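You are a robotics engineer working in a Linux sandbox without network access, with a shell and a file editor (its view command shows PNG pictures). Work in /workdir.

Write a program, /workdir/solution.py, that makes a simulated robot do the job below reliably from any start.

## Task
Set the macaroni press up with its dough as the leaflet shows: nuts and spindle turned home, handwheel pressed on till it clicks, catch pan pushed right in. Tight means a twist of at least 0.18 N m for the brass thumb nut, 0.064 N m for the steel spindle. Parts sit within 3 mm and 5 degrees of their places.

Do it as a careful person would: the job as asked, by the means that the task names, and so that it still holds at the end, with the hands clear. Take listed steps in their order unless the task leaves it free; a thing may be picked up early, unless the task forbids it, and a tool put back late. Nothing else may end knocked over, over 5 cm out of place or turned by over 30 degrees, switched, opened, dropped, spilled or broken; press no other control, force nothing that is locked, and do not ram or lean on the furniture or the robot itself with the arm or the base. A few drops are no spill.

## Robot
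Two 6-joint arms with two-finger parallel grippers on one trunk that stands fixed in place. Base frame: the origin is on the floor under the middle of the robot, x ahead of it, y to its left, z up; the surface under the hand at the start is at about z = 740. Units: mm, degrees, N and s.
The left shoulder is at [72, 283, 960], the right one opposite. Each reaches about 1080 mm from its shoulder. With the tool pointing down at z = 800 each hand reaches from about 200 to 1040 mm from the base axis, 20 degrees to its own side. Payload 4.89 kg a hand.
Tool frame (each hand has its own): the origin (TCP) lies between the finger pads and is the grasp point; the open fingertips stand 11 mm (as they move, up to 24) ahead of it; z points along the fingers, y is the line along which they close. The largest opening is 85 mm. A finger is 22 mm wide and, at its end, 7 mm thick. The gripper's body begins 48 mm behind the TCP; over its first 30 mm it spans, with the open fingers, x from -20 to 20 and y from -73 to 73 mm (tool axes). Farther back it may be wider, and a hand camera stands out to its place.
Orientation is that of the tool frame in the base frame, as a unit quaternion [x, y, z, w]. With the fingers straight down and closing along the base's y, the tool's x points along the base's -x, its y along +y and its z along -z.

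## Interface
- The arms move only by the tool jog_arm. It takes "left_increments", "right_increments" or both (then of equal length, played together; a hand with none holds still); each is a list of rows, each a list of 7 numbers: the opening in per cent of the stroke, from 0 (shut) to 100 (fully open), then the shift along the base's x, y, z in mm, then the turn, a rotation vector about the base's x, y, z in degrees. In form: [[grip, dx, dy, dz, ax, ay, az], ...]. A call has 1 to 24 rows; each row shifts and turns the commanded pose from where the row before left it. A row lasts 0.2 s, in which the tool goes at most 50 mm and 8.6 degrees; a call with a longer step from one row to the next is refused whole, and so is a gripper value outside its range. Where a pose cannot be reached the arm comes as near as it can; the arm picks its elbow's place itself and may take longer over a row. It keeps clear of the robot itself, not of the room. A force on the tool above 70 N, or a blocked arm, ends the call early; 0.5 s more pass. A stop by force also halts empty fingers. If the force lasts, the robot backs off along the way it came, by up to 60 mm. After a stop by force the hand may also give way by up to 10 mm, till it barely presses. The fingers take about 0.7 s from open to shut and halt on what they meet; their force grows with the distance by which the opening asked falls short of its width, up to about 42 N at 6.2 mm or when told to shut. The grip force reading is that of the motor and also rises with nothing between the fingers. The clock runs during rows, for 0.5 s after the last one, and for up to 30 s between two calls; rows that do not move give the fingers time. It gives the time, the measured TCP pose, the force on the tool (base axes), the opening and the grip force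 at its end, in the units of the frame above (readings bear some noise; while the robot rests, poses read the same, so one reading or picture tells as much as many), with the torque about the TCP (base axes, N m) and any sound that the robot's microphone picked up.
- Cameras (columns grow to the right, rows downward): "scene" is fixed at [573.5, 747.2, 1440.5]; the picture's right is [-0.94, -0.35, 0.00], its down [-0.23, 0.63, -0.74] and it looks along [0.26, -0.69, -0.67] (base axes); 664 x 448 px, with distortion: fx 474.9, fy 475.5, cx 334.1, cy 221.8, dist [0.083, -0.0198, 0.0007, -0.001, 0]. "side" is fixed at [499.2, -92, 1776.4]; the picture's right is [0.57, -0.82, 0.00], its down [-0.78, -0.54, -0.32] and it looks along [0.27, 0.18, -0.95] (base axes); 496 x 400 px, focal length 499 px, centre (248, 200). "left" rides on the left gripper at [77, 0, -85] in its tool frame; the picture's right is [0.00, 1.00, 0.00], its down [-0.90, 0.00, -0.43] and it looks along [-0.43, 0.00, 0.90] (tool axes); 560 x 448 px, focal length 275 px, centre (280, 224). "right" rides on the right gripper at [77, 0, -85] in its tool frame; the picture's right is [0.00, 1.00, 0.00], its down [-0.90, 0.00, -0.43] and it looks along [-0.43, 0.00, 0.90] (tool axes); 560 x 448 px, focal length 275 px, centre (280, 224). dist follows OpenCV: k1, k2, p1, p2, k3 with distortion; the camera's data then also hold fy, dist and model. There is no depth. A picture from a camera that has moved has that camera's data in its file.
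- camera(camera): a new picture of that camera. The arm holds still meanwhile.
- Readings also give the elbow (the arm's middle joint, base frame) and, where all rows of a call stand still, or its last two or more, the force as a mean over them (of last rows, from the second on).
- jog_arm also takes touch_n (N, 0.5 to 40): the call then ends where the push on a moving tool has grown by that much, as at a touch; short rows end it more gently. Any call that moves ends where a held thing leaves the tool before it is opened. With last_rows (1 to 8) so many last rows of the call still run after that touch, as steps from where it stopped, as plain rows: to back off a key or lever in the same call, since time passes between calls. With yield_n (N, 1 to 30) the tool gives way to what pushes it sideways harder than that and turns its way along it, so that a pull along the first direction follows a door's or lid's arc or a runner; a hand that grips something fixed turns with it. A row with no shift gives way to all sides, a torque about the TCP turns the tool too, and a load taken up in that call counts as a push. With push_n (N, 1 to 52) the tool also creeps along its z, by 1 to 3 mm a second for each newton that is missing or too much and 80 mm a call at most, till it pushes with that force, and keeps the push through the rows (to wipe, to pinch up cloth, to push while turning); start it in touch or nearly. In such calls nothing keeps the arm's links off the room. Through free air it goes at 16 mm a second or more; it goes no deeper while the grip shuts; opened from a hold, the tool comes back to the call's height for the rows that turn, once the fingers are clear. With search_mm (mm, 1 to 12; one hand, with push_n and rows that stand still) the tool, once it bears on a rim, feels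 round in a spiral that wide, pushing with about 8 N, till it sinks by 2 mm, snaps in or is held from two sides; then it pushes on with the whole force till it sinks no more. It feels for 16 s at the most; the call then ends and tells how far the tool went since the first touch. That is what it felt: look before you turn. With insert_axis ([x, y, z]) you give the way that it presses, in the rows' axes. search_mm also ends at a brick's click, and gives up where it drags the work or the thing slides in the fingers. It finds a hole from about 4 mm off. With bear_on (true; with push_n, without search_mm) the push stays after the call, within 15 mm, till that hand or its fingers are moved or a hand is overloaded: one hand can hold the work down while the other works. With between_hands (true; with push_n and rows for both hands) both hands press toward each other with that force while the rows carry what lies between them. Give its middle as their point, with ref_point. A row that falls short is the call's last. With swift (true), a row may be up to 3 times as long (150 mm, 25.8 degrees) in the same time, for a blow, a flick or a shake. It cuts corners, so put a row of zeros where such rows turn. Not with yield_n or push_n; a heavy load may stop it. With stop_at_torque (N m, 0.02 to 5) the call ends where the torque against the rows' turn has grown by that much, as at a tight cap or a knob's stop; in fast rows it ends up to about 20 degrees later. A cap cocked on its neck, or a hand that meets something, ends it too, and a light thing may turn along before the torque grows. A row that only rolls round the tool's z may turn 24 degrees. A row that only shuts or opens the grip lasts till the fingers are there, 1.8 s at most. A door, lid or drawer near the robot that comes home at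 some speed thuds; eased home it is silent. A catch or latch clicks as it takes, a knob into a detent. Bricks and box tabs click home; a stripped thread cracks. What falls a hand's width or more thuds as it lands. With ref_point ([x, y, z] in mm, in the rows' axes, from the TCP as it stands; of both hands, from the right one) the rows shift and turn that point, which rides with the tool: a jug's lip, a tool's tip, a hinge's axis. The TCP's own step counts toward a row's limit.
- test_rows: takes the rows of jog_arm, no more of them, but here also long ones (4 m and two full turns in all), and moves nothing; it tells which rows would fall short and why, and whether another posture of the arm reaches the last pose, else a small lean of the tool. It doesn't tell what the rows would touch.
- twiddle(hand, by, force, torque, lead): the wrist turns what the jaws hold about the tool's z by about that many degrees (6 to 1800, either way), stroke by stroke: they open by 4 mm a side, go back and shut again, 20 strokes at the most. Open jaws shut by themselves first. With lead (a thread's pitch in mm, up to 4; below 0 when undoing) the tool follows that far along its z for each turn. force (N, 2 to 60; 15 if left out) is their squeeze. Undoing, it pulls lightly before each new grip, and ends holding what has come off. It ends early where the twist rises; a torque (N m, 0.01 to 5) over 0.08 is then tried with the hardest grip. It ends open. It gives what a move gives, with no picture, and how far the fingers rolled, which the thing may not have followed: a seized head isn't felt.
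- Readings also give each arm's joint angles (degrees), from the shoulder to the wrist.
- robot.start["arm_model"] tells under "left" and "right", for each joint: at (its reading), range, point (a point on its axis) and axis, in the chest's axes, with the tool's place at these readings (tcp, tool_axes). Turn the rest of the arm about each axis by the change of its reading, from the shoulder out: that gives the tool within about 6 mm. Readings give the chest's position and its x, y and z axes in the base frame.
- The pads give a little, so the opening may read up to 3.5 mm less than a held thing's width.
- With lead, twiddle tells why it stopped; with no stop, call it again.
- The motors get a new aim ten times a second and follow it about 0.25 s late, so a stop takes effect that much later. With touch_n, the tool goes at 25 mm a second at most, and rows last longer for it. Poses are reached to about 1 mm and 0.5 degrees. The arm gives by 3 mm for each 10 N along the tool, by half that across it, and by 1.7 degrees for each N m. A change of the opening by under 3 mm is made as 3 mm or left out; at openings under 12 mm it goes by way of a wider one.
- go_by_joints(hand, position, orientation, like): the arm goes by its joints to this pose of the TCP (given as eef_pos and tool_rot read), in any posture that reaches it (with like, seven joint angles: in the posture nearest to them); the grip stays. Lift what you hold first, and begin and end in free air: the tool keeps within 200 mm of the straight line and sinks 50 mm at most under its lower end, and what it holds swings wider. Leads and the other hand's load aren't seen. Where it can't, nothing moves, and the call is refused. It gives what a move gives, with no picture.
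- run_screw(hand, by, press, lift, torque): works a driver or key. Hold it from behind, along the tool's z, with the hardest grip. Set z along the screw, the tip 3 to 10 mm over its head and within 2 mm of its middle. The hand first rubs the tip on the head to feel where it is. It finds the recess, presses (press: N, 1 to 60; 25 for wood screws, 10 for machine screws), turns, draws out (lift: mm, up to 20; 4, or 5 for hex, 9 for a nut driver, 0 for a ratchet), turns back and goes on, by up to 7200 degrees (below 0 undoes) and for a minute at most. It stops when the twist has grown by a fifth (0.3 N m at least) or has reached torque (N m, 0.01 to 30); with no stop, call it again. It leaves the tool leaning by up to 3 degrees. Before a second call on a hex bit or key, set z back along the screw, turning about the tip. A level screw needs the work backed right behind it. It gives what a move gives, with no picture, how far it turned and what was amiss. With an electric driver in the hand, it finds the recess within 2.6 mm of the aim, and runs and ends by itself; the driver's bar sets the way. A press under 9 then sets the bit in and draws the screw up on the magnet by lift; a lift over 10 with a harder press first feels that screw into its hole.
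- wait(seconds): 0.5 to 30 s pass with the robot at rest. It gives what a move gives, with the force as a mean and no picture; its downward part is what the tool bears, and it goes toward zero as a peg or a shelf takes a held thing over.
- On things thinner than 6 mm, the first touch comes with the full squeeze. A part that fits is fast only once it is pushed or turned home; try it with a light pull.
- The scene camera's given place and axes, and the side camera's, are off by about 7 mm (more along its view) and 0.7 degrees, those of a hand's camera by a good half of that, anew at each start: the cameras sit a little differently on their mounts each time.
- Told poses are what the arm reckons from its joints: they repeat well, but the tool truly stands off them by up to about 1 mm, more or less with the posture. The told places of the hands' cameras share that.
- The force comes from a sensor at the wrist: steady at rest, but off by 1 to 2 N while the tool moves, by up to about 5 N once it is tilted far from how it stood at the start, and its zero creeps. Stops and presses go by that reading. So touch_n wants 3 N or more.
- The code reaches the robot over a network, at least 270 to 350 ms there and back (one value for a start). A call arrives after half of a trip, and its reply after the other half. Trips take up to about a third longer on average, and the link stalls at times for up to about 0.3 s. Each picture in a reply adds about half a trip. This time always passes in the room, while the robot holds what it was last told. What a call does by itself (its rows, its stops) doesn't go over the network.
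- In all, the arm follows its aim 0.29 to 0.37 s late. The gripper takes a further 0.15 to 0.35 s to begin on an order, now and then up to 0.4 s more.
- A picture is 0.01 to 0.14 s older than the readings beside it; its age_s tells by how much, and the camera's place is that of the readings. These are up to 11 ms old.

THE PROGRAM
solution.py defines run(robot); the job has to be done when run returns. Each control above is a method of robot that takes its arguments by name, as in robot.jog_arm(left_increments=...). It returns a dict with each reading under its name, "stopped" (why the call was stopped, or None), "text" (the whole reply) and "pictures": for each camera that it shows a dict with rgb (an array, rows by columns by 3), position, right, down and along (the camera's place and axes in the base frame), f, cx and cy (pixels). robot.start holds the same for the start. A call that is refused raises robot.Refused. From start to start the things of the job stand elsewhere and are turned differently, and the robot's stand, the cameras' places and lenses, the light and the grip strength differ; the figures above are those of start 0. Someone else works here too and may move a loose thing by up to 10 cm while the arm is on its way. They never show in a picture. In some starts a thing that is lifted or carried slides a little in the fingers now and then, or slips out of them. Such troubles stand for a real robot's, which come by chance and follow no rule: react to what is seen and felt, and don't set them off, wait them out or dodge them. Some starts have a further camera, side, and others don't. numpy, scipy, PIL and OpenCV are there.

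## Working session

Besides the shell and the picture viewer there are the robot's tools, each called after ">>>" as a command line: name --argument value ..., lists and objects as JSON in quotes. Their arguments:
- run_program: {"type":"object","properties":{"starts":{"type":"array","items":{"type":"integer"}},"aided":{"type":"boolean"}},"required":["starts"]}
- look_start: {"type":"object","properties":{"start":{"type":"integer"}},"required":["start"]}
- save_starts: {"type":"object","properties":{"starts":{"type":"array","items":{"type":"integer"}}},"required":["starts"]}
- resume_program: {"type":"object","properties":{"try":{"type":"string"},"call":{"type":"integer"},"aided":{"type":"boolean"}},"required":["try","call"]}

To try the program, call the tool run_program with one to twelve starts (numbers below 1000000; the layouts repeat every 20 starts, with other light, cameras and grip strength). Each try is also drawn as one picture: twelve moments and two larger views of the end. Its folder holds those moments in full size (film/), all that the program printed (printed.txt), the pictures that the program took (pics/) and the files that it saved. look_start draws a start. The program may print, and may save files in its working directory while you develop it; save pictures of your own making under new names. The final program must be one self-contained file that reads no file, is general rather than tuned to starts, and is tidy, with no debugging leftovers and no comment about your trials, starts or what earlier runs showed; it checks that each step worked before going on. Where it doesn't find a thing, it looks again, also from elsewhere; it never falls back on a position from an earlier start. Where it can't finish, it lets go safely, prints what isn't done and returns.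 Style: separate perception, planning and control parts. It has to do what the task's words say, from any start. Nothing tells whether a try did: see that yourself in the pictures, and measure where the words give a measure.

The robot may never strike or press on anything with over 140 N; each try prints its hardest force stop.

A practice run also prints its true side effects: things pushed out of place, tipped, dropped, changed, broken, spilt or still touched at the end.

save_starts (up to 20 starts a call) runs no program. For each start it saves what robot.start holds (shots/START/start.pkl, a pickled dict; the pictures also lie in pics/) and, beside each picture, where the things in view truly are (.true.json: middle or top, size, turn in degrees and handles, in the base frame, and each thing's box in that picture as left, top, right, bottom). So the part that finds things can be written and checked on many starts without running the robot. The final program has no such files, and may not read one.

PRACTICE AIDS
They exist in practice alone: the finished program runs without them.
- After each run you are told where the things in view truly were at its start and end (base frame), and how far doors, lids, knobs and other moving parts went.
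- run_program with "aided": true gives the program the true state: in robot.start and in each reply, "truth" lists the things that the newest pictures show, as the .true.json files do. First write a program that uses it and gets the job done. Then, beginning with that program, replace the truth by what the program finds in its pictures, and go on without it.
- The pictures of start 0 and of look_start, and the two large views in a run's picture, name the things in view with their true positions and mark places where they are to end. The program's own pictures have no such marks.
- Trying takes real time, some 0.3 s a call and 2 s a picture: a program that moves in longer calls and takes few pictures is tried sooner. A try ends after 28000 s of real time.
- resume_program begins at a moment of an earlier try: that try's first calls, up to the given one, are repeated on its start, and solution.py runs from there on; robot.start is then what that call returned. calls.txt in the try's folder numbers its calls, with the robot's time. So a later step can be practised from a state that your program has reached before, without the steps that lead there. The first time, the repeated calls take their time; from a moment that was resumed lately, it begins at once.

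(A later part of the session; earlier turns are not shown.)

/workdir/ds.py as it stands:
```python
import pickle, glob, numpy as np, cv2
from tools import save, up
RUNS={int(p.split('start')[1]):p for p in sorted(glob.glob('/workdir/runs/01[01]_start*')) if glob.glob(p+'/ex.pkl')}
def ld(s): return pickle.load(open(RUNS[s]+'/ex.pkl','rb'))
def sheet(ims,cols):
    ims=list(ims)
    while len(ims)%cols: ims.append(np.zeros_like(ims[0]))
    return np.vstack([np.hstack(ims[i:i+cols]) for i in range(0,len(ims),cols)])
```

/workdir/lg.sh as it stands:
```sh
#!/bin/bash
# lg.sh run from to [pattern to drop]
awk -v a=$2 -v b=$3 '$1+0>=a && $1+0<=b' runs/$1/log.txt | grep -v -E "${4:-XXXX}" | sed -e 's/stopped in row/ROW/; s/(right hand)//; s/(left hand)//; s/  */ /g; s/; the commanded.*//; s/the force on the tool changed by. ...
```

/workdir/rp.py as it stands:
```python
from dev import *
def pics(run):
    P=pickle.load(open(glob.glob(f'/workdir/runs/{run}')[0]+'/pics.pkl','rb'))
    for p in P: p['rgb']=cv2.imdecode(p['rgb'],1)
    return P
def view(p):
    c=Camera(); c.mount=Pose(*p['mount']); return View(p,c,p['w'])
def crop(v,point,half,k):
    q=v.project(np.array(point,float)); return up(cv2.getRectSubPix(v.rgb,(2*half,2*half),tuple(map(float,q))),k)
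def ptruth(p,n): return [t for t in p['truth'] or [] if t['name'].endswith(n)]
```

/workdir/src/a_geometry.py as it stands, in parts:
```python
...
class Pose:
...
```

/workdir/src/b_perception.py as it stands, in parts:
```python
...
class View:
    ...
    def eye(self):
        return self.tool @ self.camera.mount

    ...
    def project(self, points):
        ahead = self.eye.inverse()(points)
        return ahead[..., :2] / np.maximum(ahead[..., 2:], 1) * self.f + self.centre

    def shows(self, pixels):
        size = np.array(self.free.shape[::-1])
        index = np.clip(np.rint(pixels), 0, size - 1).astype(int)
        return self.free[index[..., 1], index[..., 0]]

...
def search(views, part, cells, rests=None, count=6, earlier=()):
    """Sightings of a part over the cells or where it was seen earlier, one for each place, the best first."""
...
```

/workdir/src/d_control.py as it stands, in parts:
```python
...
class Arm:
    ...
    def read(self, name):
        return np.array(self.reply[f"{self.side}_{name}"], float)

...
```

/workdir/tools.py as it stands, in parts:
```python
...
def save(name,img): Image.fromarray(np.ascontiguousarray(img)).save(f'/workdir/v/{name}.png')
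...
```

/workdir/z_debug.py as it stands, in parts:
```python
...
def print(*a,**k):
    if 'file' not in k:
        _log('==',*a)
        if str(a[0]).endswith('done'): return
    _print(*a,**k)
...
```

>>> run_program --starts '[258,240,241,245,246,251,252,255]' --aided true

```text
start 258: the program ran to its end; ended at 2212 s after 888 calls; force stops 0; side effects: press die was dropped, not set down; press plunger was dropped, not set down; press dish was dropped, not set down; picture: runs/034_start258/film.png
truly, at the start (base frame, mm): red press stand middle [767.0, 15.0, 837.0], turned 13.0 degrees; brass macaroni die middle [631.0, 233.0, 757.0], turned -89.0 degrees; steel barrel middle [859.0, 157.0, 782.0], turned -2.0 degrees; pasta dough middle [632.0, 334.0, 776.0], turned -38.0 degrees; white plunger middle [706.0, 181.0, 763.0], turned -88.0 degrees; red press bridge middle [673.0, -217.0, 756.0], turned -85.0 degrees; steel catch pan middle [795.0, 279.0, 759.0], turned 52.0 degrees; brass thumb nut middle [769.0, -214.0, 757.0], turned 89.0 degrees; brass thumb nut middle [708.0, -337.0, 748.0], turned 86.0 degrees; steel spindle middle [821.0, -251.0, 792.0], turned -86.0 degrees; black handwheel middle [808.0, -152.0, 762.0], turned -86.0 degrees; fittings board middle [737.0, -202.0, 759.0], turned -86.0 degrees; dough board middle [740.0, 260.0, 744.0], turned -90.0 degrees; red napkin middle [719.0, -509.0, 758.0], its own corners [[714.0, -594.0, 741.0], [632.0, -475.0, 741.0], [662.0, -463.0, 741.0], [818.0, -476.0, 741.0]], 29% lying open
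truly, at the end (base frame, mm): red press stand middle [767.0, 15.0, 837.0], turned 13.0 degrees; brass macaroni die middle [763.0, 35.0, 814.0], turned -26.0 degrees; steel barrel middle [763.0, 34.0, 847.0], turned 80.0 degrees; pasta dough middle [763.0, 35.0, 849.0], turned -117.0 degrees; white plunger middle [763.0, 35.0, 891.0], turned 39.0 degrees; red press bridge middle [763.0, 36.0, 915.0], turned -167.0 degrees; steel catch pan middle [763.0, 28.0, 769.0], turned 11.0 degrees; brass thumb nut middle [700.0, 21.0, 930.0], turned -130.0 degrees; brass thumb nut middle [825.0, 49.0, 930.0], turned -153.0 degrees; steel spindle middle [763.0, 36.0, 950.0], turned -127.0 degrees; black handwheel middle [763.0, 36.0, 995.0], turned 52.0 degrees; red napkin middle [719.0, -509.0, 758.0], its own corners [[714.0, -594.0, 741.0], [632.0, -475.0, 741.0], [662.0, -463.0, 741.0], [818.0, -476.0, 741.0]], 29% lying open; blue t-shirt middle [748.0, 604.0, 784.0], its own corners (two of the hem, then the upper outer ends) [[859.0, 608.0, 743.0], [745.0, 605.0, 741.0], [848.0, 675.0, 741.0], [823.0, 545.0, 741.0]], the middle of its top edge [625.0, 636.0, 743.0], 12% lying open
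die: forced drop
barrel: forced drop
plunger: forced drop
plunger: stopped in row 8 (left hand): the held thing left the tool; the commanded pose is now the measured one
bridge: forced drop
pan laid ready: forced drop
handwheel: stopped in row 6 (right hand): the held thing left the tool; the commanded pose is now the measured one
handwheel: the fingers missed it
handwheel: forced drop
pan: it is not right in
pan: it is not right in
pan: it is not to be seen
pan: it is not where it was
pan: it is not right in
pan: it is not where it was

start 240: the program ran to its end; ended at 1560 s after 616 calls; force stops 0; side effects: press bridge was dropped, not set down; press barrel was dropped, not set down; press dish was dropped, not set down; picture: runs/034_start240/film.png
truly, at the start (base frame, mm): red press stand middle [702.0, 12.0, 837.0], turned -82.0 degrees; brass macaroni die middle [622.0, 345.0, 757.0], turned 104.0 degrees; steel barrel middle [848.0, 215.0, 786.0], turned -46.0 degrees; pasta dough middle [698.0, 353.0, 776.0], turned -169.0 degrees; white plunger middle [612.0, 240.0, 761.0], turned 141.0 degrees; red press bridge middle [640.0, -209.0, 756.0], turned -88.0 degrees; steel catch pan middle [797.0, 312.0, 759.0], turned -90.0 degrees; brass thumb nut middle [729.0, -139.0, 757.0], turned -78.0 degrees; brass thumb nut middle [739.0, -235.0, 757.0], turned -106.0 degrees; steel spindle middle [811.0, -260.0, 792.0], turned -88.0 degrees; black handwheel middle [863.0, -163.0, 757.0], turned 84.0 degrees; fittings board middle [730.0, -207.0, 759.0], turned -88.0 degrees; dough board middle [740.0, 260.0, 744.0], turned -90.0 degrees
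truly, at the end (base frame, mm): red press stand middle [702.0, 12.0, 837.0], turned -82.0 degrees; brass macaroni die middle [722.0, 14.0, 814.0], turned 74.0 degrees; steel barrel middle [721.0, 14.0, 847.0], turned -114.0 degrees; pasta dough middle [723.0, 14.0, 849.0], turned 137.0 degrees; white plunger middle [721.0, 14.0, 891.0], turned 107.0 degrees; red press bridge middle [722.0, 14.0, 915.0], turned -82.0 degrees; steel catch pan middle [705.0, 11.0, 764.0], turned -83.0 degrees; brass thumb nut middle [713.0, 78.0, 930.0], turned 39.0 degrees; brass thumb nut middle [731.0, -49.0, 930.0], turned 25.0 degrees; steel spindle middle [722.0, 14.0, 950.0], turned -155.0 degrees; black handwheel middle [722.0, 14.0, 995.0], turned 40.0 degrees; red napkin middle [719.0, -509.0, 758.0], its own corners [[714.0, -594.0, 741.0], [632.0, -475.0, 741.0], [662.0, -463.0, 741.0], [818.0, -476.0, 741.0]], 29% lying open; blue t-shirt middle [748.0, 604.0, 784.0], its own corners (two of the hem, then the upper outer ends) [[859.0, 608.0, 743.0], [745.0, 605.0, 741.0], [848.0, 675.0, 741.0], [823.0, 545.0, 741.0]], the middle of its top edge [625.0, 636.0, 743.0], 12% lying open
die: forced drop
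barrel: forced drop
bridge: forced drop
nut: forced drop
handwheel: forced drop
pan: forced drop
pan: it is not where it was

start 241: the program ran to its end; ended at 1377 s after 554 calls; force stops 0; side effects: press dough was dropped, not set down; press nut1 was dropped, not set down; press dish was dropped, not set down; press plunger was dropped, not set down; picture: runs/034_start241/film.png
truly, at the start (base frame, mm): red press stand middle [593.0, -23.0, 837.0], turned -7.0 degrees; brass macaroni die middle [491.0, 165.0, 757.0], turned 83.0 degrees; steel barrel middle [668.0, 176.0, 786.0], turned -95.0 degrees; pasta dough middle [494.0, 260.0, 776.0], turned 179.0 degrees; white plunger middle [586.0, 184.0, 763.0], turned -95.0 degrees; red press bridge middle [501.0, -274.0, 756.0], turned -78.0 degrees; steel catch pan middle [637.0, 291.0, 759.0], turned 49.0 degrees; brass thumb nut middle [551.0, -159.0, 752.0], turned -114.0 degrees; brass thumb nut middle [552.0, -280.0, 757.0], turned 72.0 degrees; steel spindle middle [679.0, -293.0, 792.0], turned -78.0 degrees; black handwheel middle [669.0, -216.0, 762.0], turned 43.0 degrees; fittings board middle [589.0, -256.0, 759.0], turned -78.0 degrees; dough board middle [588.0, 229.0, 744.0], turned -95.0 degrees; press leaflet middle [849.0, 148.0, 873.0], turned -96.0 degrees; red napkin middle [569.0, -559.0, 758.0], its own corners [[564.0, -644.0, 741.0], [482.0, -525.0, 741.0], [512.0, -513.0, 741.0], [668.0, -526.0, 741.0]], 29% lying open; blue t-shirt middle [598.0, 554.0, 784.0], its own corners (two of the hem, then the upper outer ends) [[709.0, 558.0, 743.0], [595.0, 555.0, 741.0], [698.0, 625.0, 741.0], [673.0, 495.0, 741.0]], the middle of its top edge [475.0,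 586.0, 743.0], 12% lying open
truly, at the end (base frame, mm): red press stand middle [593.0, -23.0, 837.0], turned -7.0 degrees; brass macaroni die middle [596.0, -3.0, 814.0], turned 106.0 degrees; steel barrel middle [596.0, -2.0, 847.0], turned -102.0 degrees; pasta dough middle [597.0, -4.0, 849.0], turned 157.0 degrees; white plunger middle [596.0, -3.0, 891.0], turned -2.0 degrees; red press bridge middle [596.0, -3.0, 915.0], turned -7.0 degrees; steel catch pan middle [595.0, -20.0, 764.0], turned -8.0 degrees; brass thumb nut middle [660.0, -11.0, 930.0], turned -86.0 degrees; brass thumb nut middle [533.0, 5.0, 930.0], turned -73.0 degrees; steel spindle middle [596.0, -3.0, 950.0], turned -149.0 degrees; black handwheel middle [596.0, -3.0, 995.0], turned 95.0 degrees; blue t-shirt middle [598.0, 554.0, 784.0], its own corners (two of the hem, then the upper outer ends) [[709.0, 558.0, 743.0], [595.0, 555.0, 741.0], [698.0, 625.0, 741.0], [673.0, 495.0, 741.0]], the middle of its top edge [475.0, 586.0, 743.0], 12% lying open; red napkin middle [569.0, -559.0, 758.0], its own corners [[564.0, -644.0, 741.0], [482.0, -525.0, 741.0], [512.0, -513.0, 741.0], [668.0, -526.0, 741.0]], 29% lying open; fittings board middle [589.0, -256.0, 759.0], turned -78.0 degrees; dough board middle [588.0, 229.0, 744.0], turned -95.0 degrees
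dough: forced drop
plunger: forced drop
nut: forced drop
pan laid ready: forced drop
spindle: stopped in row 7 (right hand): the held thing left the tool; the commanded pose is now the measured one
handwheel: forced drop

start 245: the program ran to its end; ended at 1031 s after 383 calls; force stops 0; side effects: none; picture: runs/034_start245/film.png
truly, at the start (base frame, mm): red press stand middle [678.0, 22.0, 837.0], turned 173.0 degrees; brass macaroni die middle [510.0, 188.0, 755.0], turned -119.0 degrees; steel barrel middle [744.0, 217.0, 786.0], turned 134.0 degrees; pasta dough middle [541.0, 414.0, 764.0], turned 2.0 degrees; white plunger middle [638.0, 214.0, 763.0], turned -90.0 degrees; red press bridge middle [536.0, -168.0, 756.0], turned -79.0 degrees; steel catch pan middle [673.0, 363.0, 757.0], turned -103.0 degrees; brass thumb nut middle [631.0, -141.0, 757.0], turned -176.0 degrees; brass thumb nut middle [599.0, -296.0, 757.0], turned -27.0 degrees; steel spindle middle [718.0, -279.0, 792.0], turned -94.0 degrees; black handwheel middle [763.0, -171.0, 762.0], turned -63.0 degrees; dough board middle [636.0, 259.0, 744.0], turned -90.0 degrees; press leaflet middle [919.0, 244.0, 873.0], turned -87.0 degrees; fittings board middle [641.0, -219.0, 759.0], turned -94.0 degrees; blue t-shirt middle [648.0, 604.0, 784.0], its own corners (two of the hem, then the upper outer ends) [[759.0, 608.0, 743.0], [645.0, 605.0, 741.0], [748.0, 675.0, 741.0], [723.0, 545.0, 741.0]], the middle of its top edge [525.0, 636.0, 743.0], 12% lying open
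truly, at the end (base frame, mm): red press stand middle [679.0, 22.0, 837.0], turned 173.0 degrees; brass macaroni die middle [680.0, 52.0, 762.0], turned 24.0 degrees; steel barrel middle [744.0, 217.0, 786.0], turned 134.0 degrees; pasta dough middle [541.0, 414.0, 764.0], turned 2.0 degrees; white plunger middle [638.0, 214.0, 763.0], turned -90.0 degrees; red press bridge middle [536.0, -168.0, 756.0], turned -79.0 degrees; steel catch pan middle [673.0, 363.0, 757.0], turned -103.0 degrees; brass thumb nut middle [631.0, -141.0, 757.0], turned -176.0 degrees; brass thumb nut middle [599.0, -296.0, 757.0], turned -27.0 degrees; steel spindle middle [718.0, -279.0, 792.0], turned -94.0 degrees; black handwheel middle [763.0, -171.0, 762.0], turned -63.0 degrees; red napkin middle [619.0, -509.0, 758.0], its own corners [[614.0, -594.0, 741.0], [532.0, -475.0, 741.0], [562.0, -463.0, 741.0], [718.0, -476.0, 741.0]], 29% lying open; blue t-shirt middle [648.0, 604.0, 784.0], its own corners (two of the hem, then the upper outer ends) [[759.0, 608.0, 743.0], [645.0, 605.0, 741.0], [748.0, 675.0, 741.0], [723.0, 545.0, 741.0]], the middle of its top edge [525.0, 636.0, 743.0], 12% lying open; dough board middle [636.0, 259.0, 744.0], turned -90.0 degrees; fittings board middle [641.0, -219.0, 759.0], turned -94.0 degrees
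die: forced drop
die: it is not where it was
die: the fingers met something
die: the fingers met something
die: the fingers met something
die: the fingers met something
die: the fingers met something
die: the fingers met something
die: the fingers met something
die: the fingers met something
die: the fingers met something
die: the fingers met something
die: the fingers met something
die: the fingers met something
press: die: given up
Not in place: die, barrel, dough, plunger, bridge, nut, nut, spindle, handwheel, pan

start 246: the program ran to its end; ended at 1053 s after 385 calls; force stops 0; side effects: none; picture: runs/034_start246/film.png
truly, at the start (base frame, mm): red press stand middle [638.0, -129.0, 837.0], turned 177.0 degrees; brass macaroni die middle [521.0, 73.0, 757.0], turned 28.0 degrees; steel barrel middle [756.0, 32.0, 784.0], turned 26.0 degrees; pasta dough middle [522.0, 266.0, 764.0], turned -154.0 degrees; white plunger middle [636.0, 35.0, 763.0], turned -75.0 degrees; red press bridge middle [548.0, -369.0, 756.0], turned -82.0 degrees; steel catch pan middle [744.0, 207.0, 759.0], turned 3.0 degrees; brass thumb nut middle [631.0, -276.0, 757.0], turned -16.0 degrees; brass thumb nut middle [627.0, -399.0, 757.0], turned -82.0 degrees; steel spindle middle [723.0, -401.0, 792.0], turned -82.0 degrees; black handwheel middle [736.0, -326.0, 762.0], turned 145.0 degrees; dough board middle [640.0, 110.0, 744.0], turned -90.0 degrees; fittings board middle [637.0, -357.0, 759.0], turned -82.0 degrees; blue t-shirt middle [647.0, 455.0, 784.0], its own corners (two of the hem, then the upper outer ends) [[759.0, 458.0, 743.0], [645.0, 455.0, 741.0], [747.0, 526.0, 741.0], [723.0, 395.0, 741.0]], the middle of its top edge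 [524.0, 486.0, 743.0], 12% lying open; press leaflet middle [916.0, 84.0, 873.0], turned -89.0 degrees; red napkin middle [619.0, -658.0, 758.0], its own corners [[614.0, -743.0, 741.0], [533.0, -625.0, 741.0], [562.0, -613.0, 741.0], [719.0, -625.0, 741.0]], 29% lying open
truly, at the end (base frame, mm): red press stand middle [638.0, -129.0, 837.0], turned 177.0 degrees; brass macaroni die middle [628.0, -99.0, 762.0], turned -3.0 degrees; steel barrel middle [756.0, 32.0, 784.0], turned 26.0 degrees; pasta dough middle [522.0, 266.0, 764.0], turned -154.0 degrees; white plunger middle [636.0, 35.0, 763.0], turned -75.0 degrees; red press bridge middle [548.0, -369.0, 756.0], turned -82.0 degrees; steel catch pan middle [744.0, 207.0, 759.0], turned 3.0 degrees; brass thumb nut middle [631.0, -276.0, 757.0], turned -16.0 degrees; brass thumb nut middle [627.0, -399.0, 757.0], turned -82.0 degrees; steel spindle middle [723.0, -401.0, 792.0], turned -82.0 degrees; black handwheel middle [736.0, -326.0, 762.0], turned 145.0 degrees; blue t-shirt middle [647.0, 455.0, 784.0], its own corners (two of the hem, then the upper outer ends) [[759.0, 458.0, 743.0], [645.0, 455.0, 741.0], [747.0, 526.0, 741.0], [723.0, 395.0, 741.0]], the middle of its top edge [524.0, 486.0, 743.0], 12% lying open; fittings board middle [637.0, -357.0, 759.0], turned -82.0 degrees; red napkin middle [619.0, -658.0, 758.0], its own corners [[614.0, -743.0, 741.0], [533.0, -625.0, 741.0], [562.0, -613.0, 741.0], [719.0, -625.0, 741.0]], 29% lying open
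die: forced drop
die: the fingers met something
die: the fingers met something
die: the fingers met something
die: the fingers met something
die: the fingers met something
die: the fingers met something
die: there is no room to take it
die: the fingers met something
die: the fingers met something
die: the fingers met something
die: the fingers met something
die: there is no room to take it
die: there is no room to take it
press: die: given up
Not in place: die, barrel, dough, plunger, bridge, nut, nut, spindle, handwheel, pan

start 251: the program ran to its end; ended at 2029 s after 822 calls; force stops 0; side effects: press plunger was dropped, not set down; press bridge was dropped, not set down; press spindle was dropped, not set down; press dish was dropped, not set down; press die was dropped, not set down; picture: runs/034_start251/film.png
truly, at the start (base frame, mm): red press stand middle [681.0, -29.0, 837.0], turned 168.0 degrees; brass macaroni die middle [587.0, 138.0, 757.0], turned 140.0 degrees; steel barrel middle [775.0, 165.0, 786.0], turned -90.0 degrees; pasta dough middle [599.0, 366.0, 764.0], turned 5.0 degrees; white plunger middle [693.0, 142.0, 763.0], turned -143.0 degrees; red press bridge middle [598.0, -253.0, 756.0], turned -93.0 degrees; steel catch pan middle [747.0, 262.0, 759.0], turned -90.0 degrees; brass thumb nut middle [718.0, -205.0, 757.0], turned 70.0 degrees; brass thumb nut middle [685.0, -362.0, 750.0], turned -115.0 degrees; steel spindle middle [764.0, -317.0, 792.0], turned -93.0 degrees; black handwheel middle [808.0, -228.0, 762.0], turned 166.0 degrees; dough board middle [690.0, 210.0, 744.0], turned -90.0 degrees; press leaflet middle [951.0, 131.0, 873.0], turned -88.0 degrees; fittings board middle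 [688.0, -257.0, 759.0], turned -93.0 degrees; blue t-shirt middle [698.0, 554.0, 784.0], its own corners (two of the hem, then the upper outer ends) [[809.0, 558.0, 743.0], [695.0, 555.0, 741.0], [798.0, 625.0, 741.0], [773.0, 495.0, 741.0]], the middle of its top edge [575.0, 586.0, 743.0], 12% lying open
truly, at the end (base frame, mm): red press stand middle [681.0, -29.0, 837.0], turned 167.0 degrees; brass macaroni die middle [677.0, -49.0, 814.0], turned 111.0 degrees; steel barrel middle [676.0, -49.0, 847.0], turned -88.0 degrees; pasta dough middle [677.0, -47.0, 849.0], turned -31.0 degrees; white plunger middle [676.0, -49.0, 891.0], turned -152.0 degrees; red press bridge middle [677.0, -48.0, 915.0], turned 168.0 degrees; steel catch pan middle [680.0, -31.0, 764.0], turned 169.0 degrees; brass thumb nut middle [739.0, -62.0, 930.0], turned 178.0 degrees; brass thumb nut middle [614.0, -34.0, 930.0], turned -34.0 degrees; steel spindle middle [677.0, -48.0, 950.0], turned -40.0 degrees; black handwheel middle [677.0, -48.0, 995.0], turned -177.0 degrees; blue t-shirt middle [698.0, 554.0, 785.0], its own corners (two of the hem, then the upper outer ends) [[809.0, 558.0, 743.0], [695.0, 555.0, 741.0], [798.0, 625.0, 741.0], [773.0, 495.0, 741.0]], the middle of its top edge [575.0, 586.0, 743.0], 12% lying open; red napkin middle [669.0, -559.0, 758.0], its own corners [[664.0, -644.0, 741.0], [582.0, -525.0, 741.0], [612.0, -513.0, 741.0], [768.0, -526.0, 741.0]], 29% lying open; fittings board middle [682.0, -257.0, 759.0], turned -93.0 degrees; dough board middle [690.0, 210.0, 744.0], turned -90.0 degrees
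die: forced drop
die: stopped in row 6 (left hand): the held thing left the tool; the commanded pose is now the measured one
dough: forced drop
dough: it slipped out
dough: it is not where it was
plunger: stopped in row 6 (left hand): the held thing left the tool; the commanded pose is now the measured one
plunger: forced drop
bridge: forced drop
nut: forced drop
spindle: forced drop
pan: forced drop

start 252: the program ran to its end; ended at 1425 s after 561 calls; force stops 0; side effects: press wheel was dropped, not set down; press die was dropped, not set down; press dish was dropped, not set down; press dough was dropped, not set down; press nut0 was dropped, not set down; picture: runs/034_start252/film.png
truly, at the start (base frame, mm): red press stand middle [650.0, -37.0, 837.0], turned -158.0 degrees; brass macaroni die middle [615.0, 170.0, 757.0], turned -75.0 degrees; steel barrel middle [781.0, 166.0, 786.0], turned -145.0 degrees; pasta dough middle [578.0, 263.0, 776.0], turned -168.0 degrees; white plunger middle [690.0, 152.0, 763.0], turned -3.0 degrees; red press bridge middle [562.0, -208.0, 756.0], turned 9.0 degrees; steel catch pan middle [742.0, 307.0, 759.0], turned -109.0 degrees; brass thumb nut middle [709.0, -234.0, 757.0], turned -28.0 degrees; brass thumb nut middle [661.0, -341.0, 757.0], turned 111.0 degrees; steel spindle middle [762.0, -325.0, 792.0], turned -91.0 degrees; black handwheel middle [792.0, -242.0, 762.0], turned 13.0 degrees; fittings board middle [684.0, -268.0, 759.0], turned -91.0 degrees; dough board middle [686.0, 230.0, 744.0], turned -89.0 degrees
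truly, at the end (base frame, mm): red press stand middle [650.0, -36.0, 837.0], turned -158.0 degrees; brass macaroni die middle [657.0, -55.0, 814.0], turned 39.0 degrees; steel barrel middle [658.0, -55.0, 847.0], turned -123.0 degrees; pasta dough middle [658.0, -54.0, 849.0], turned -180.0 degrees; white plunger middle [658.0, -55.0, 891.0], turned -10.0 degrees; red press bridge middle [657.0, -55.0, 915.0], turned 22.0 degrees; steel catch pan middle [651.0, -39.0, 764.0], turned -157.0 degrees; brass thumb nut middle [717.0, -31.0, 930.0], turned -119.0 degrees; brass thumb nut middle [598.0, -79.0, 930.0], turned -134.0 degrees; steel spindle middle [657.0, -55.0, 950.0], turned -118.0 degrees; black handwheel middle [657.0, -55.0, 995.0], turned 143.0 degrees; blue t-shirt middle [698.0, 554.0, 784.0], its own corners (two of the hem, then the upper outer ends) [[809.0, 558.0, 743.0], [695.0, 555.0, 741.0], [798.0, 625.0, 741.0], [773.0, 495.0, 741.0]], the middle of its top edge [575.0, 586.0, 743.0], 12% lying open; red napkin middle [680.0, -562.0, 757.0], its own corners [[663.0, -645.0, 741.0], [582.0, -526.0, 741.0], [645.0, -480.0, 745.0], [778.0, -544.0, 742.0]], 34% lying open; fittings board middle [684.0, -268.0, 759.0], turned -91.0 degrees; dough board middle [686.0, 230.0, 744.0], turned -89.0 degrees
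die: forced drop
dough: forced drop
nut: forced drop
handwheel: forced drop
pan: forced drop

start 255: the program ran to its end; ended at 1579 s after 611 calls; force stops 0; side effects: press spindle was dropped, not set down; press dish was dropped, not set down; press wheel was dropped, not set down; picture: runs/034_start255/film.png
truly, at the start (base frame, mm): red press stand middle [600.0, -32.0, 837.0], turned -164.0 degrees; brass macaroni die middle [616.0, 135.0, 757.0], turned -78.0 degrees; steel barrel middle [788.0, 184.0, 786.0], turned 92.0 degrees; pasta dough middle [610.0, 244.0, 776.0], turned 22.0 degrees; white plunger middle [692.0, 165.0, 763.0], turned -90.0 degrees; red press bridge middle [562.0, -262.0, 755.0], turned 48.0 degrees; steel catch pan middle [730.0, 297.0, 759.0], turned -116.0 degrees; brass thumb nut middle [668.0, -200.0, 757.0], turned 12.0 degrees; brass thumb nut middle [691.0, -332.0, 757.0], turned 119.0 degrees; steel spindle middle [770.0, -315.0, 792.0], turned -90.0 degrees; black handwheel middle [766.0, -178.0, 762.0], turned -126.0 degrees; fittings board middle [690.0, -260.0, 759.0], turned -90.0 degrees; dough board middle [690.0, 210.0, 744.0], turned -90.0 degrees; blue t-shirt middle [698.0, 554.0, 784.0], its own corners (two of the hem, then the upper outer ends) [[809.0, 558.0, 743.0], [695.0, 555.0, 741.0], [798.0, 625.0, 741.0], [773.0, 495.0, 741.0]], the middle of its top edge [575.0, 586.0, 743.0], 12% lying open; red napkin middle [669.0, -559.0, 758.0], its own corners [[664.0, -644.0, 741.0], [582.0, -525.0, 741.0], [612.0, -513.0, 741.0], [768.0, -526.0, 741.0]], 29% lying open; press leaflet middle [953.0, 131.0, 873.0], turned -89.0 degrees
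truly, at the end (base frame, mm): red press stand middle [599.0, -32.0, 837.0], turned -164.0 degrees; brass macaroni die middle [605.0, -52.0, 814.0], turned -73.0 degrees; steel barrel middle [605.0, -51.0, 847.0], turned 107.0 degrees; pasta dough middle [605.0, -53.0, 849.0], turned 10.0 degrees; white plunger middle [605.0, -52.0, 891.0], turned -89.0 degrees; red press bridge middle [606.0, -52.0, 915.0], turned 16.0 degrees; steel catch pan middle [600.0, -34.0, 764.0], turned -162.0 degrees; brass thumb nut middle [666.0, -33.0, 930.0], turned 120.0 degrees; brass thumb nut middle [544.0, -69.0, 930.0], turned -132.0 degrees; steel spindle middle [606.0, -52.0, 950.0], turned -12.0 degrees; black handwheel middle [606.0, -52.0, 995.0], turned 172.0 degrees; blue t-shirt middle [697.0, 554.0, 784.0], its own corners (two of the hem, then the upper outer ends) [[809.0, 558.0, 743.0], [695.0, 555.0, 741.0], [797.0, 626.0, 741.0], [773.0, 495.0, 741.0]], the middle of its top edge [575.0, 586.0, 743.0], 12% lying open; red napkin middle [669.0, -559.0, 758.0], its own corners [[664.0, -644.0, 741.0], [582.0, -525.0, 741.0], [612.0, -513.0, 741.0], [768.0, -526.0, 741.0]], 29% lying open; fittings board middle [690.0, -261.0, 759.0], turned -90.0 degrees; dough board middle [690.0, 210.0, 744.0], turned -90.0 degrees
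spindle: forced drop
spindle: stopped in row 7 (right hand): the held thing left the tool; the commanded pose is now the measured one
handwheel: it was moved
handwheel: forced drop
handwheel: it is not where it was
pan: forced drop
```

```bash
cd /workdir; W=200 ./lg.sh 034_start246 95 330 "look #|search" | grep -v "jog . n[0-9]* p" | head -40; cat > t76.py <<'EOF'
from rp import *
ims=[]
for run,t in (('034_start245',None),('034_start246',None)):
    P=pics(run)
    for p in P[-3:]:
        v=view(p); d=ptruth(p,'die')
        if d: ims.append(crop(v,d[0]['centre'],110,2))
save('die',sheet(ims,3))
EOF
python t76.py
```

```text
 100.8 plan_seating 0.68 [ 0. 0. 66.] y45 t0.0
 106.9 FORCED DROP die [591. -63.2 973.5] y148 t179.8 [(628, -99, 762, -3, 180)]
 109.4 == die: forced drop
 115.5 jog l n10 {'touch_n': 6} p[ 590.9 -63.3 1003.3] roll0 w12.0/12 ff0.0 F[-0.3 0.1 -0.7] Mz-0.01 
 120.4 stand [ 635.9 -149.4 739.6] y177 t0.0 moved 0.2 [(638, -129, 837, 177, 0)] 0.77
 120.4 on press die None
 120.4 seat check die inf [(628, -99, 762, -3, 180)]
 123.3 stand [ 636.1 -149.3 739.8] y177 t0.0 moved 0.2 [(638, -129, 837, 177, 0)] 0.79
 123.3 on press die None
 123.3 seat check die inf [(628, -99, 762, -3, 180)]
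 128.0 stand [ 636. -149.6 739.6] y177 t0.0 moved 0.3 [(638, -129, 837, 177, 0)] 0.73
 128.0 on press die None
 128.0 seat check die inf [(628, -99, 762, -3, 180)]
 135.7 recognise die [20, 21] None [(628, -99, 762, -3, 180)]
 151.7 recognise die [20, 21, 22, 23] 0.45 ev55 t3 [626.7 -99. 762.9] [(628, -99, 762, -3, 180)]
 163.1 recognise die [24, 25] 0.44 ev23 t21 [628.7 -94.9 755.3] [(628, -99, 762, -3, 180)]
 181.2 recognise die [24, 25, 26, 27] 0.46 ev57 t1 [626.7 -98.8 762.8] [(628, -99, 762, -3, 180)]
 181.2 grasp 3.55 grip (0, 0, 8) lean 0 spare 20 [626.5 -98.3 784.1] y90 t178.6
 197.2 jog l n13 {'touch_n': 5.0} p[625.7 -97.9 821.2] roll58 w73.2/73 ff0.5 F[-0.1 -0.3 1.3] Mz0.02 ROW 6 : TOUCH
 197.2 == die: the fingers met something
 203.5 jog l n11 {'touch_n': 6} p[625.3 -97. 851.2] roll58 w85.2/85 ff0.2 F[-0.3 -0.4 -0.4] Mz0.0 
 229.6 stand [ 635.9 -149.3 739.9] y178 t0.0 moved 0.2 [(638, -129, 837, 177, 0)] 0.76
 229.6 on press die None
 229.6 seat check die inf [(628, -99, 762, -3, 180)]
 233.5 stand [ 636.1 -149.2 739.6] y177 t0.0 moved 0.3 [(638, -129, 837, 177, 0)] 0.77
 233.5 on press die None
 233.5 seat check die inf [(628, -99, 762, -3, 180)]
 238.2 stand [ 635.9 -149.5 739.6] y177 t0.0 moved 0.3 [(638, -129, 837, 177, 0)] 0.74
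 238.2 on press die None
 238.2 seat check die inf [(628, -99, 762, -3, 180)]
 246.3 recognise die [35, 36] 0.44 ev24 t37 [627.1 -98.4 761.9] [(628, -99, 762, -3, 180)]
 264.1 recognise die [35, 36, 37, 38] 0.45 ev53 t1 [626.4 -99. 762.8] [(628, -99, 762, -3, 180)]
 264.1 grasp 9.21 grip (0, 0, 8) lean 0 spare 20 [626.3 -98.5 784.1] y-90 t178.6
 274.5 jog l n13 {'touch_n': 5.0} p[626. -98. 820.8] roll-122 w73.2/73 ff0.2 F[-0.2 -0.2 1. ] Mz0.01 ROW 6 : TOUCH
 274.5 == die: the fingers met something
 280.8 jog l n11 {'touch_n': 6} p[626.3 -96.9 850.4] roll-122 w85.2/85 ff0.1 F[-0.6 -0.1 -0.8] Mz0.0 
 285.1 stand [ 636. -149.1 739.7] y177 t0.0 moved 0.4 [(638, -129, 837, 177, 0)] 0.71
 285.1 on press die None
 285.1 seat check die inf [(628, -99, 762, -3, 180)]
 291.7 stand [ 636. -149.4 739.7] y177 t0.0 moved 0.3 [(638, -129, 837, 177, 0)] 0.77
```

View /workdir/v/die.png

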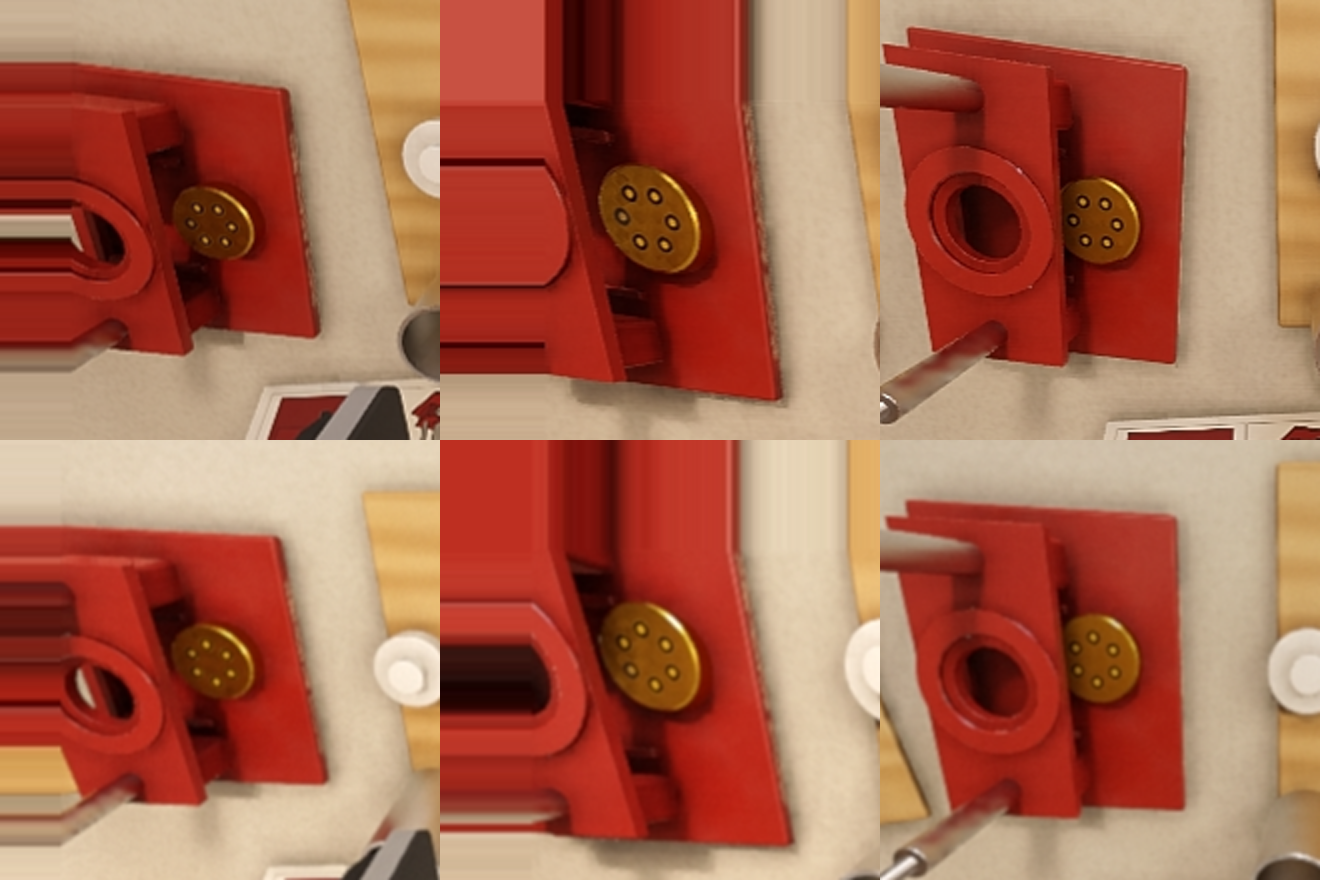

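```bash
cd /workdir; grep -E "==|pan on stand|recognise pan|FORCED|plan_pan_push|held pan" runs/034_start258/log.txt | sed -n '/pan laid ready: forced/,$p' | sed 's/  */ /g' | cut -c1-150 | head -70
```

```text
1145.2 == pan laid ready: forced drop
1158.7 pan on stand None [(731, -115, 761, -5, 6)]
1178.0 recognise pan [114, 115] 0.74 ev229 t8 [733.8 -98.9 764.7] [(731, -115, 761, -5, 6)]
1193.7 recognise pan [114, 115, 116, 117] 0.52 ev200 t7 [733.8 -98.8 764.6] [(731, -115, 761, -5, 6)]
1218.3 held pan 0.00 [0. 0. 0. 0. 0. 0.] at [779.6 -41.1 875.7] t0 [(784, -60, 874, 12, 1)]
1246.6 pan on stand [ -1.8 -49.8 14.3] y-1 t2.4 [(774, -32, 766, 12, 6)]
1246.6 == pan laid ready: done
1386.2 == spindle: done
1414.6 == handwheel: stopped in row 6 (right hand): the held thing left the tool; the commanded pose is now the measured one
1457.7 == handwheel: the fingers missed it
1518.7 FORCED DROP handwheel [ 753.4 -163. 874. ] y-164 t179.6 [(755, -201, 767, -67, 43)]
1521.3 == handwheel: forced drop
1658.7 == handwheel: done
1667.5 pan on stand [ -2.1 -50. 14.5] y-1 t2.6 [(774, -32, 766, 12, 6)]
1667.5 plan_pan_push 1.11 [760.1 -62.8 784. ] y103 t125.9
1667.5 plan_pan_push 0.15 [779. -53.7 786.3] y-77 t157.7
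1707.0 pan on stand None [(763, 21, 769, 12, 9)]
1707.0 == pan: it is not right in
1723.5 pan on stand [-0.4 1.2 14.4] y-2 t0.5 [(763, 21, 769, 12, 9)]
1723.5 plan_pan_push 0.96 [757.2 -50.4 782.6] y-77 t140.0
1723.5 plan_pan_push 0.15 [778.9 -53.7 786.4] y-77 t157.7
1758.2 pan on stand None [(763, 28, 769, 11, 9)]
1758.2 == pan: it is not right in
1789.1 pan on stand None [(763, 28, 769, 11, 9)]
1852.6 == pan: it is not to be seen
1880.2 pan on stand None [(763, 28, 769, 11, 9)]
1931.3 recognise pan [199, 200] None [(763, 28, 769, 11, 9)]
1948.5 recognise pan [199, 200, 201, 202] None [(763, 28, 769, 11, 9)]
1948.5 == pan: it is not where it was
1984.9 pan on stand [ 0.2 4.7 14.2] y-2 t0.1 [(763, 28, 769, 11, 9)]
1984.9 plan_pan_push 0.99 [757.2 -50.5 782.6] y-77 t140.0
1984.9 plan_pan_push 0.15 [778.9 -53.8 786.4] y-77 t157.7
2018.5 pan on stand None [(763, 28, 769, 11, 9)]
2018.5 == pan: it is not right in
2035.2 pan on stand None [(763, 28, 769, 11, 9)]
2117.1 recognise pan [226, 227] None [(763, 28, 769, 11, 9)]
2134.7 recognise pan [226, 227, 228, 229] None [(763, 28, 769, 11, 9)]
2134.7 == pan: it is not where it was
2170.6 pan on stand [ 0. 4.7 14.3] y-2 t0.2 [(763, 28, 769, 11, 9)]
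2170.6 plan_pan_push 0.99 [757.4 -50.4 782.6] y-77 t140.0
2170.6 plan_pan_push 0.15 [779.1 -53.7 786.4] y-77 t157.7
2204.4 pan on stand [ 0.1 5.2 14.3] y-2 t0.3 [(763, 28, 769, 11, 9)]
2204.4 == pan: done
```

```bash
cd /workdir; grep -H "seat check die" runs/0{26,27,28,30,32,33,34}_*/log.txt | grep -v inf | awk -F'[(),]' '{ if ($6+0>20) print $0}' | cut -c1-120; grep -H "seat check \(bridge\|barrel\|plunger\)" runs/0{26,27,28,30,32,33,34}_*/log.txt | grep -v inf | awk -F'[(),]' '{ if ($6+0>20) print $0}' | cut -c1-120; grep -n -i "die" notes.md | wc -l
```

```text
3
```

```bash
cd /workdir; cat > t77.py <<'EOF'
from rp import *
ims={0:[],180:[]}
for run in sorted(glob.glob('runs/034_*'))+sorted(glob.glob('runs/032_*'))[:4]:
    P=pics(run[5:]); got={}
    for p in P:
        d=ptruth(p,'die')
        if not d or p['held']: continue
        t=d[0]['tilt']; key=0 if t<10 else 180 if t>170 else None
        if key is None: continue
        v=view(p); c=np.array(d[0]['centre']); dist=np.linalg.norm(v.eye.p-c)
        if dist<200 and v.shows(v.project(c[None]))[0] and p['seated']==0 and (key not in got or dist<got[key][0]): got[key]=(dist,crop(v,c,60,2))
    for k in got: ims[k].append(got[k][1])
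print({k:len(v) for k,v in ims.items()})
save('die',sheet(ims[0][:10]+ims[180][:5],5))
EOF
python t77.py
```

```text
{0: 12, 180: 1}
```

View /workdir/v/die.png

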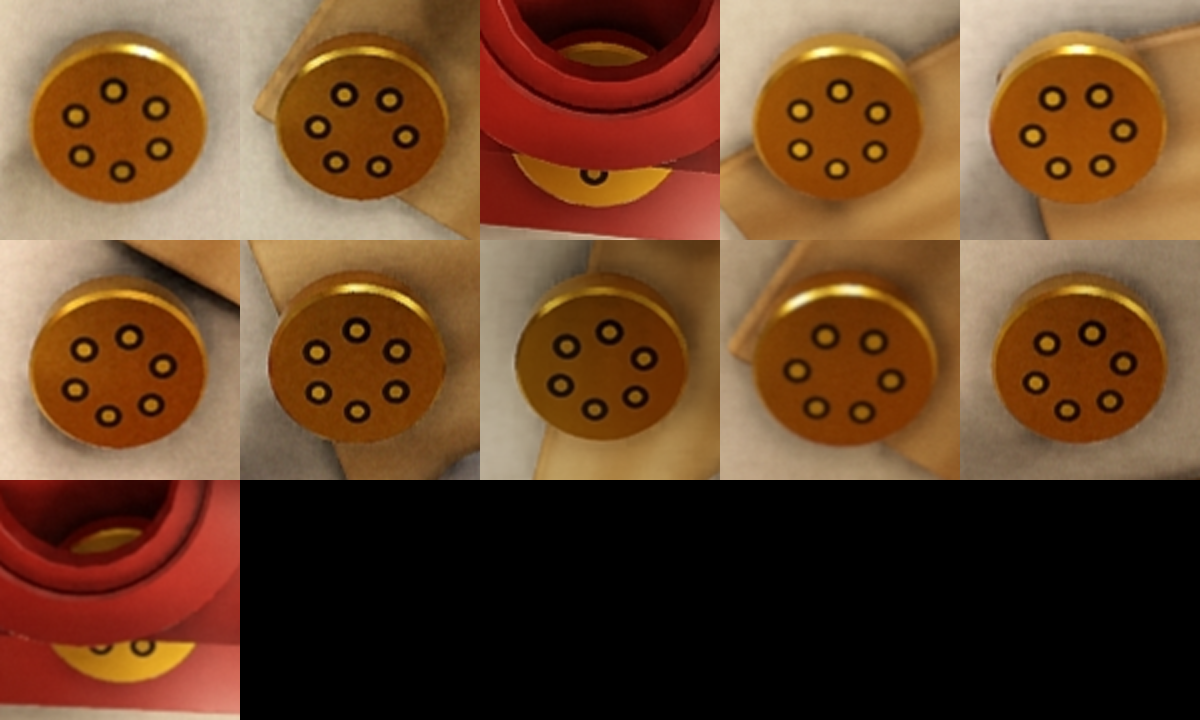

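```bash
cd /workdir; W=200 ./lg.sh 034_start258 1193 1247; cat dev.py | head -40; cat > t78.py <<'EOF'
from rp import *
import re
L=open('runs/034_start258/log.txt').read().split('\n'); n=None; N=[]
for l in L:
    if 'look #' in l: n=int(re.search(r'look #(\d+)',l).group(1))
    if 'pan on stand' in l: N.append(n)
print(N)
P=pics('034_start258'); ims=[]
for n in (N[0]-1,N[0],N[1]-1,N[1],N[3]-1,N[-1]):
    p=P[n]; v=view(p); st=Pose(*p['stand'])
    ims.append(crop(v,st([0,-50,20]),75,3))
save('pan',sheet(ims,3))
EOF
python t78.py
```

```text
1193.7 jog r n36 p[ 764.4 -155.5 892.1] roll-119 w85.0/85 ff0.0 F[ 0.5 0.8 -1.2] Mz-0.01 
1193.7 look #117 r [-3.9 1.7 -0.2]
1193.7 recognise pan [114, 115, 116, 117] 0.52 ev200 t7 [733.8 -98.8 764.6] [(731, -115, 761, -5, 6)]
1193.7 grasp 0.29 grip (0, -55, 13) lean 10 spare 20 [ 728.6 -158.9 778.7] y-95 t163.1
1205.0 jog r n14 p[ 727.4 -173.3 826.7] roll-81 w36.4/36 ff0.2 F[-0.1 -0.3 -0.6] Mz0.01 
1205.0 look #118 r [-2.2 3.4 0.4]
1209.0 jog r n13 {'touch_n': 5.0} p[ 728.7 -159.5 778.7] roll-80 w36.4/36 ff0.1 F[ 0.1 -0.1 -0.6] Mz0.01 
1210.4 jog r n2 p[ 728.8 -159.6 778.7] roll-80 w36.4/36 ff0.2 F[-0.2 0.1 -0.5] Mz0.0 
1212.2 jog r n1 p[ 728.8 -159.6 778.6] roll-80 w16.1/0 ff31.2 F[ 0. -0.3 -0.6] Mz0.03 
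1214.3 jog r n6 p[ 728.6 -159.4 803.9] roll-80 w16.1/0 ff31.8 F[ 0. 0.3 -2. ] Mz-0.02 
1218.3 jog r n15 p[ 795.9 -101.4 896.5] roll-92 w16.1/0 ff32.0 F[ 0.7 0.4 -0.9] Mz0.02 
1218.3 look #119 r [-3.4 2.8 0.2]
1218.3 held pan 0.00 [0. 0. 0. 0. 0. 0.] at [779.6 -41.1 875.7] t0 [(784, -60, 874, 12, 1)]
1218.3 stand [763.3 36.2 739.1] y13 t0.0 moved 1.3 [(767, 15, 837, 13, 0)] 0.75
1221.8 jog r n8 p[ 793.1 -101.6 855.7] roll-92 w16.1/0 ff32.1 F[ 0.5 0.6 -1.2] Mz0.02 
1227.0 jog r n21 {'touch_n': 4} p[ 793.9 -101.7 794.5] roll-91 w16.1/0 ff32.0 F[ 0.9 0.6 -1.1] Mz0.02 
1228.3 jog r n2 p[ 793.9 -101.7 794.6] roll-91 w16.1/0 ff32.5 F[ 0.7 0.6 -0.9] Mz0.02 
1231.4 jog r n11 {'touch_n': 4} p[786.7 -71.8 795.4] roll-90 w16.1/0 ff32.5 F[ 0.9 0.1 -2.1] Mz0.02 
1232.7 jog r n2 p[786.7 -71.8 795.3] roll-90 w16.1/0 ff32.0 F[ 0.9 0.1 -2. ] Mz0.01 
1234.7 jog r n9 {'touch_n': 4} p[787.4 -71.5 791.1] roll-90 w16.1/0 ff31.0 F[ 0.5 -0.1 -0.6] Mz0.01 ROW 6 : TOUCH
1236.8 jog r n1 p[787.4 -71.6 791.2] roll-90 w36.0/36 ff0.0 F[ 0.6 0.1 -0.2] Mz0.01 
1239.0 jog r n7 p[787.1 -71.7 831.7] roll-90 w36.0/36 ff0.0 F[ 0.1 0.1 -0.4] Mz-0.02 
1242.8 jog r n14 p[775.9 -22.2 998.8] roll-52 w85.0/85 ff0.2 F[ 1.1 -0.1 -0.9] Mz-0.01 
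1242.8 look #120 r [-1.8 1.6 -0.1]
1246.6 jog r n12 p[775.9 -22.2 998.9] roll-113 w85.0/85 ff0.1 F[ 0.5 -0.5 -1. ] Mz-0.02 
1246.6 look #121 r [-3.9 1.3 -0. ]
1246.6 stand [763.5 33.9 739.8] y13 t0.0 moved 2.3 [(767, 15, 837, 13, 0)] 0.76
1246.6 on press pan 0.71 [772.8 -15.1 754.1] y11 t2.4
1246.6 pan on stand [ -1.8 -49.8 14.3] y-1 t2.4 [(774, -32, 766, 12, 6)]
1246.6 == pan laid ready: done
import glob
for f in sorted(glob.glob('/workdir/src/[a-z]_*.py')): exec(compile(open(f).read(),f,'exec'))
from ds import *
np.set_printoptions(precision=2,suppress=True,linewidth=170)
def tru(d,n,key='start'):
    return [t for t in d[key]['truth'] if t['name'].endswith(n)]
def stand_true(d):
    t=tru(d,'stand')[0]; R=turn(UP*t['yaw']); return Pose(np.r_[t['centre'][:2],TABLE]+20*R[:,1],R)
def draw(view,items,k=3,crop=None,pad=15,size=None):
    im=up(view.rgb,k).copy(); allp=[]
    for shape,pose in items:
        P,px,n=expected_edges(view,shape,pose); allp.append(px)
        for q in px: cv2.circle(im,tuple(((q+0.5)*k*4-2).astype(int)),3,(0,255,255),-1,cv2.LINE_AA,2)
    if size:
        a=np.vstack(allp); c=(a.min(0)+a.max(0))/2*k if len(a) else np.array([280,224])*k
        return cv2.getRectSubPix(im,(size,size),tuple(map(float,c)))
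    return im
CAL=pickle.load(open('/workdir/cal.pkl','rb'))
def camera_of(s,side):
    c=Camera(); c.mount=Pose(*CAL[s,side][:2]); return c
def stand_of(s,side): return Pose(*CAL[s,side][2:])
SIDE=dict(die='left',barrel='left',dough='left',plunger='left',pan='left',bridge='right',nut0='right',nut1='right',spindle='right',handwheel='right')
def true_of(d,n,key='start'):
    t=tru(d,n.rstrip('01'),key); return t[int(n[-1])] if n.startswith('nut') else t[0]
[113, 121, 164, 166, 168, 170, 175, 191, 207, 209, 211, 234, 236]
```

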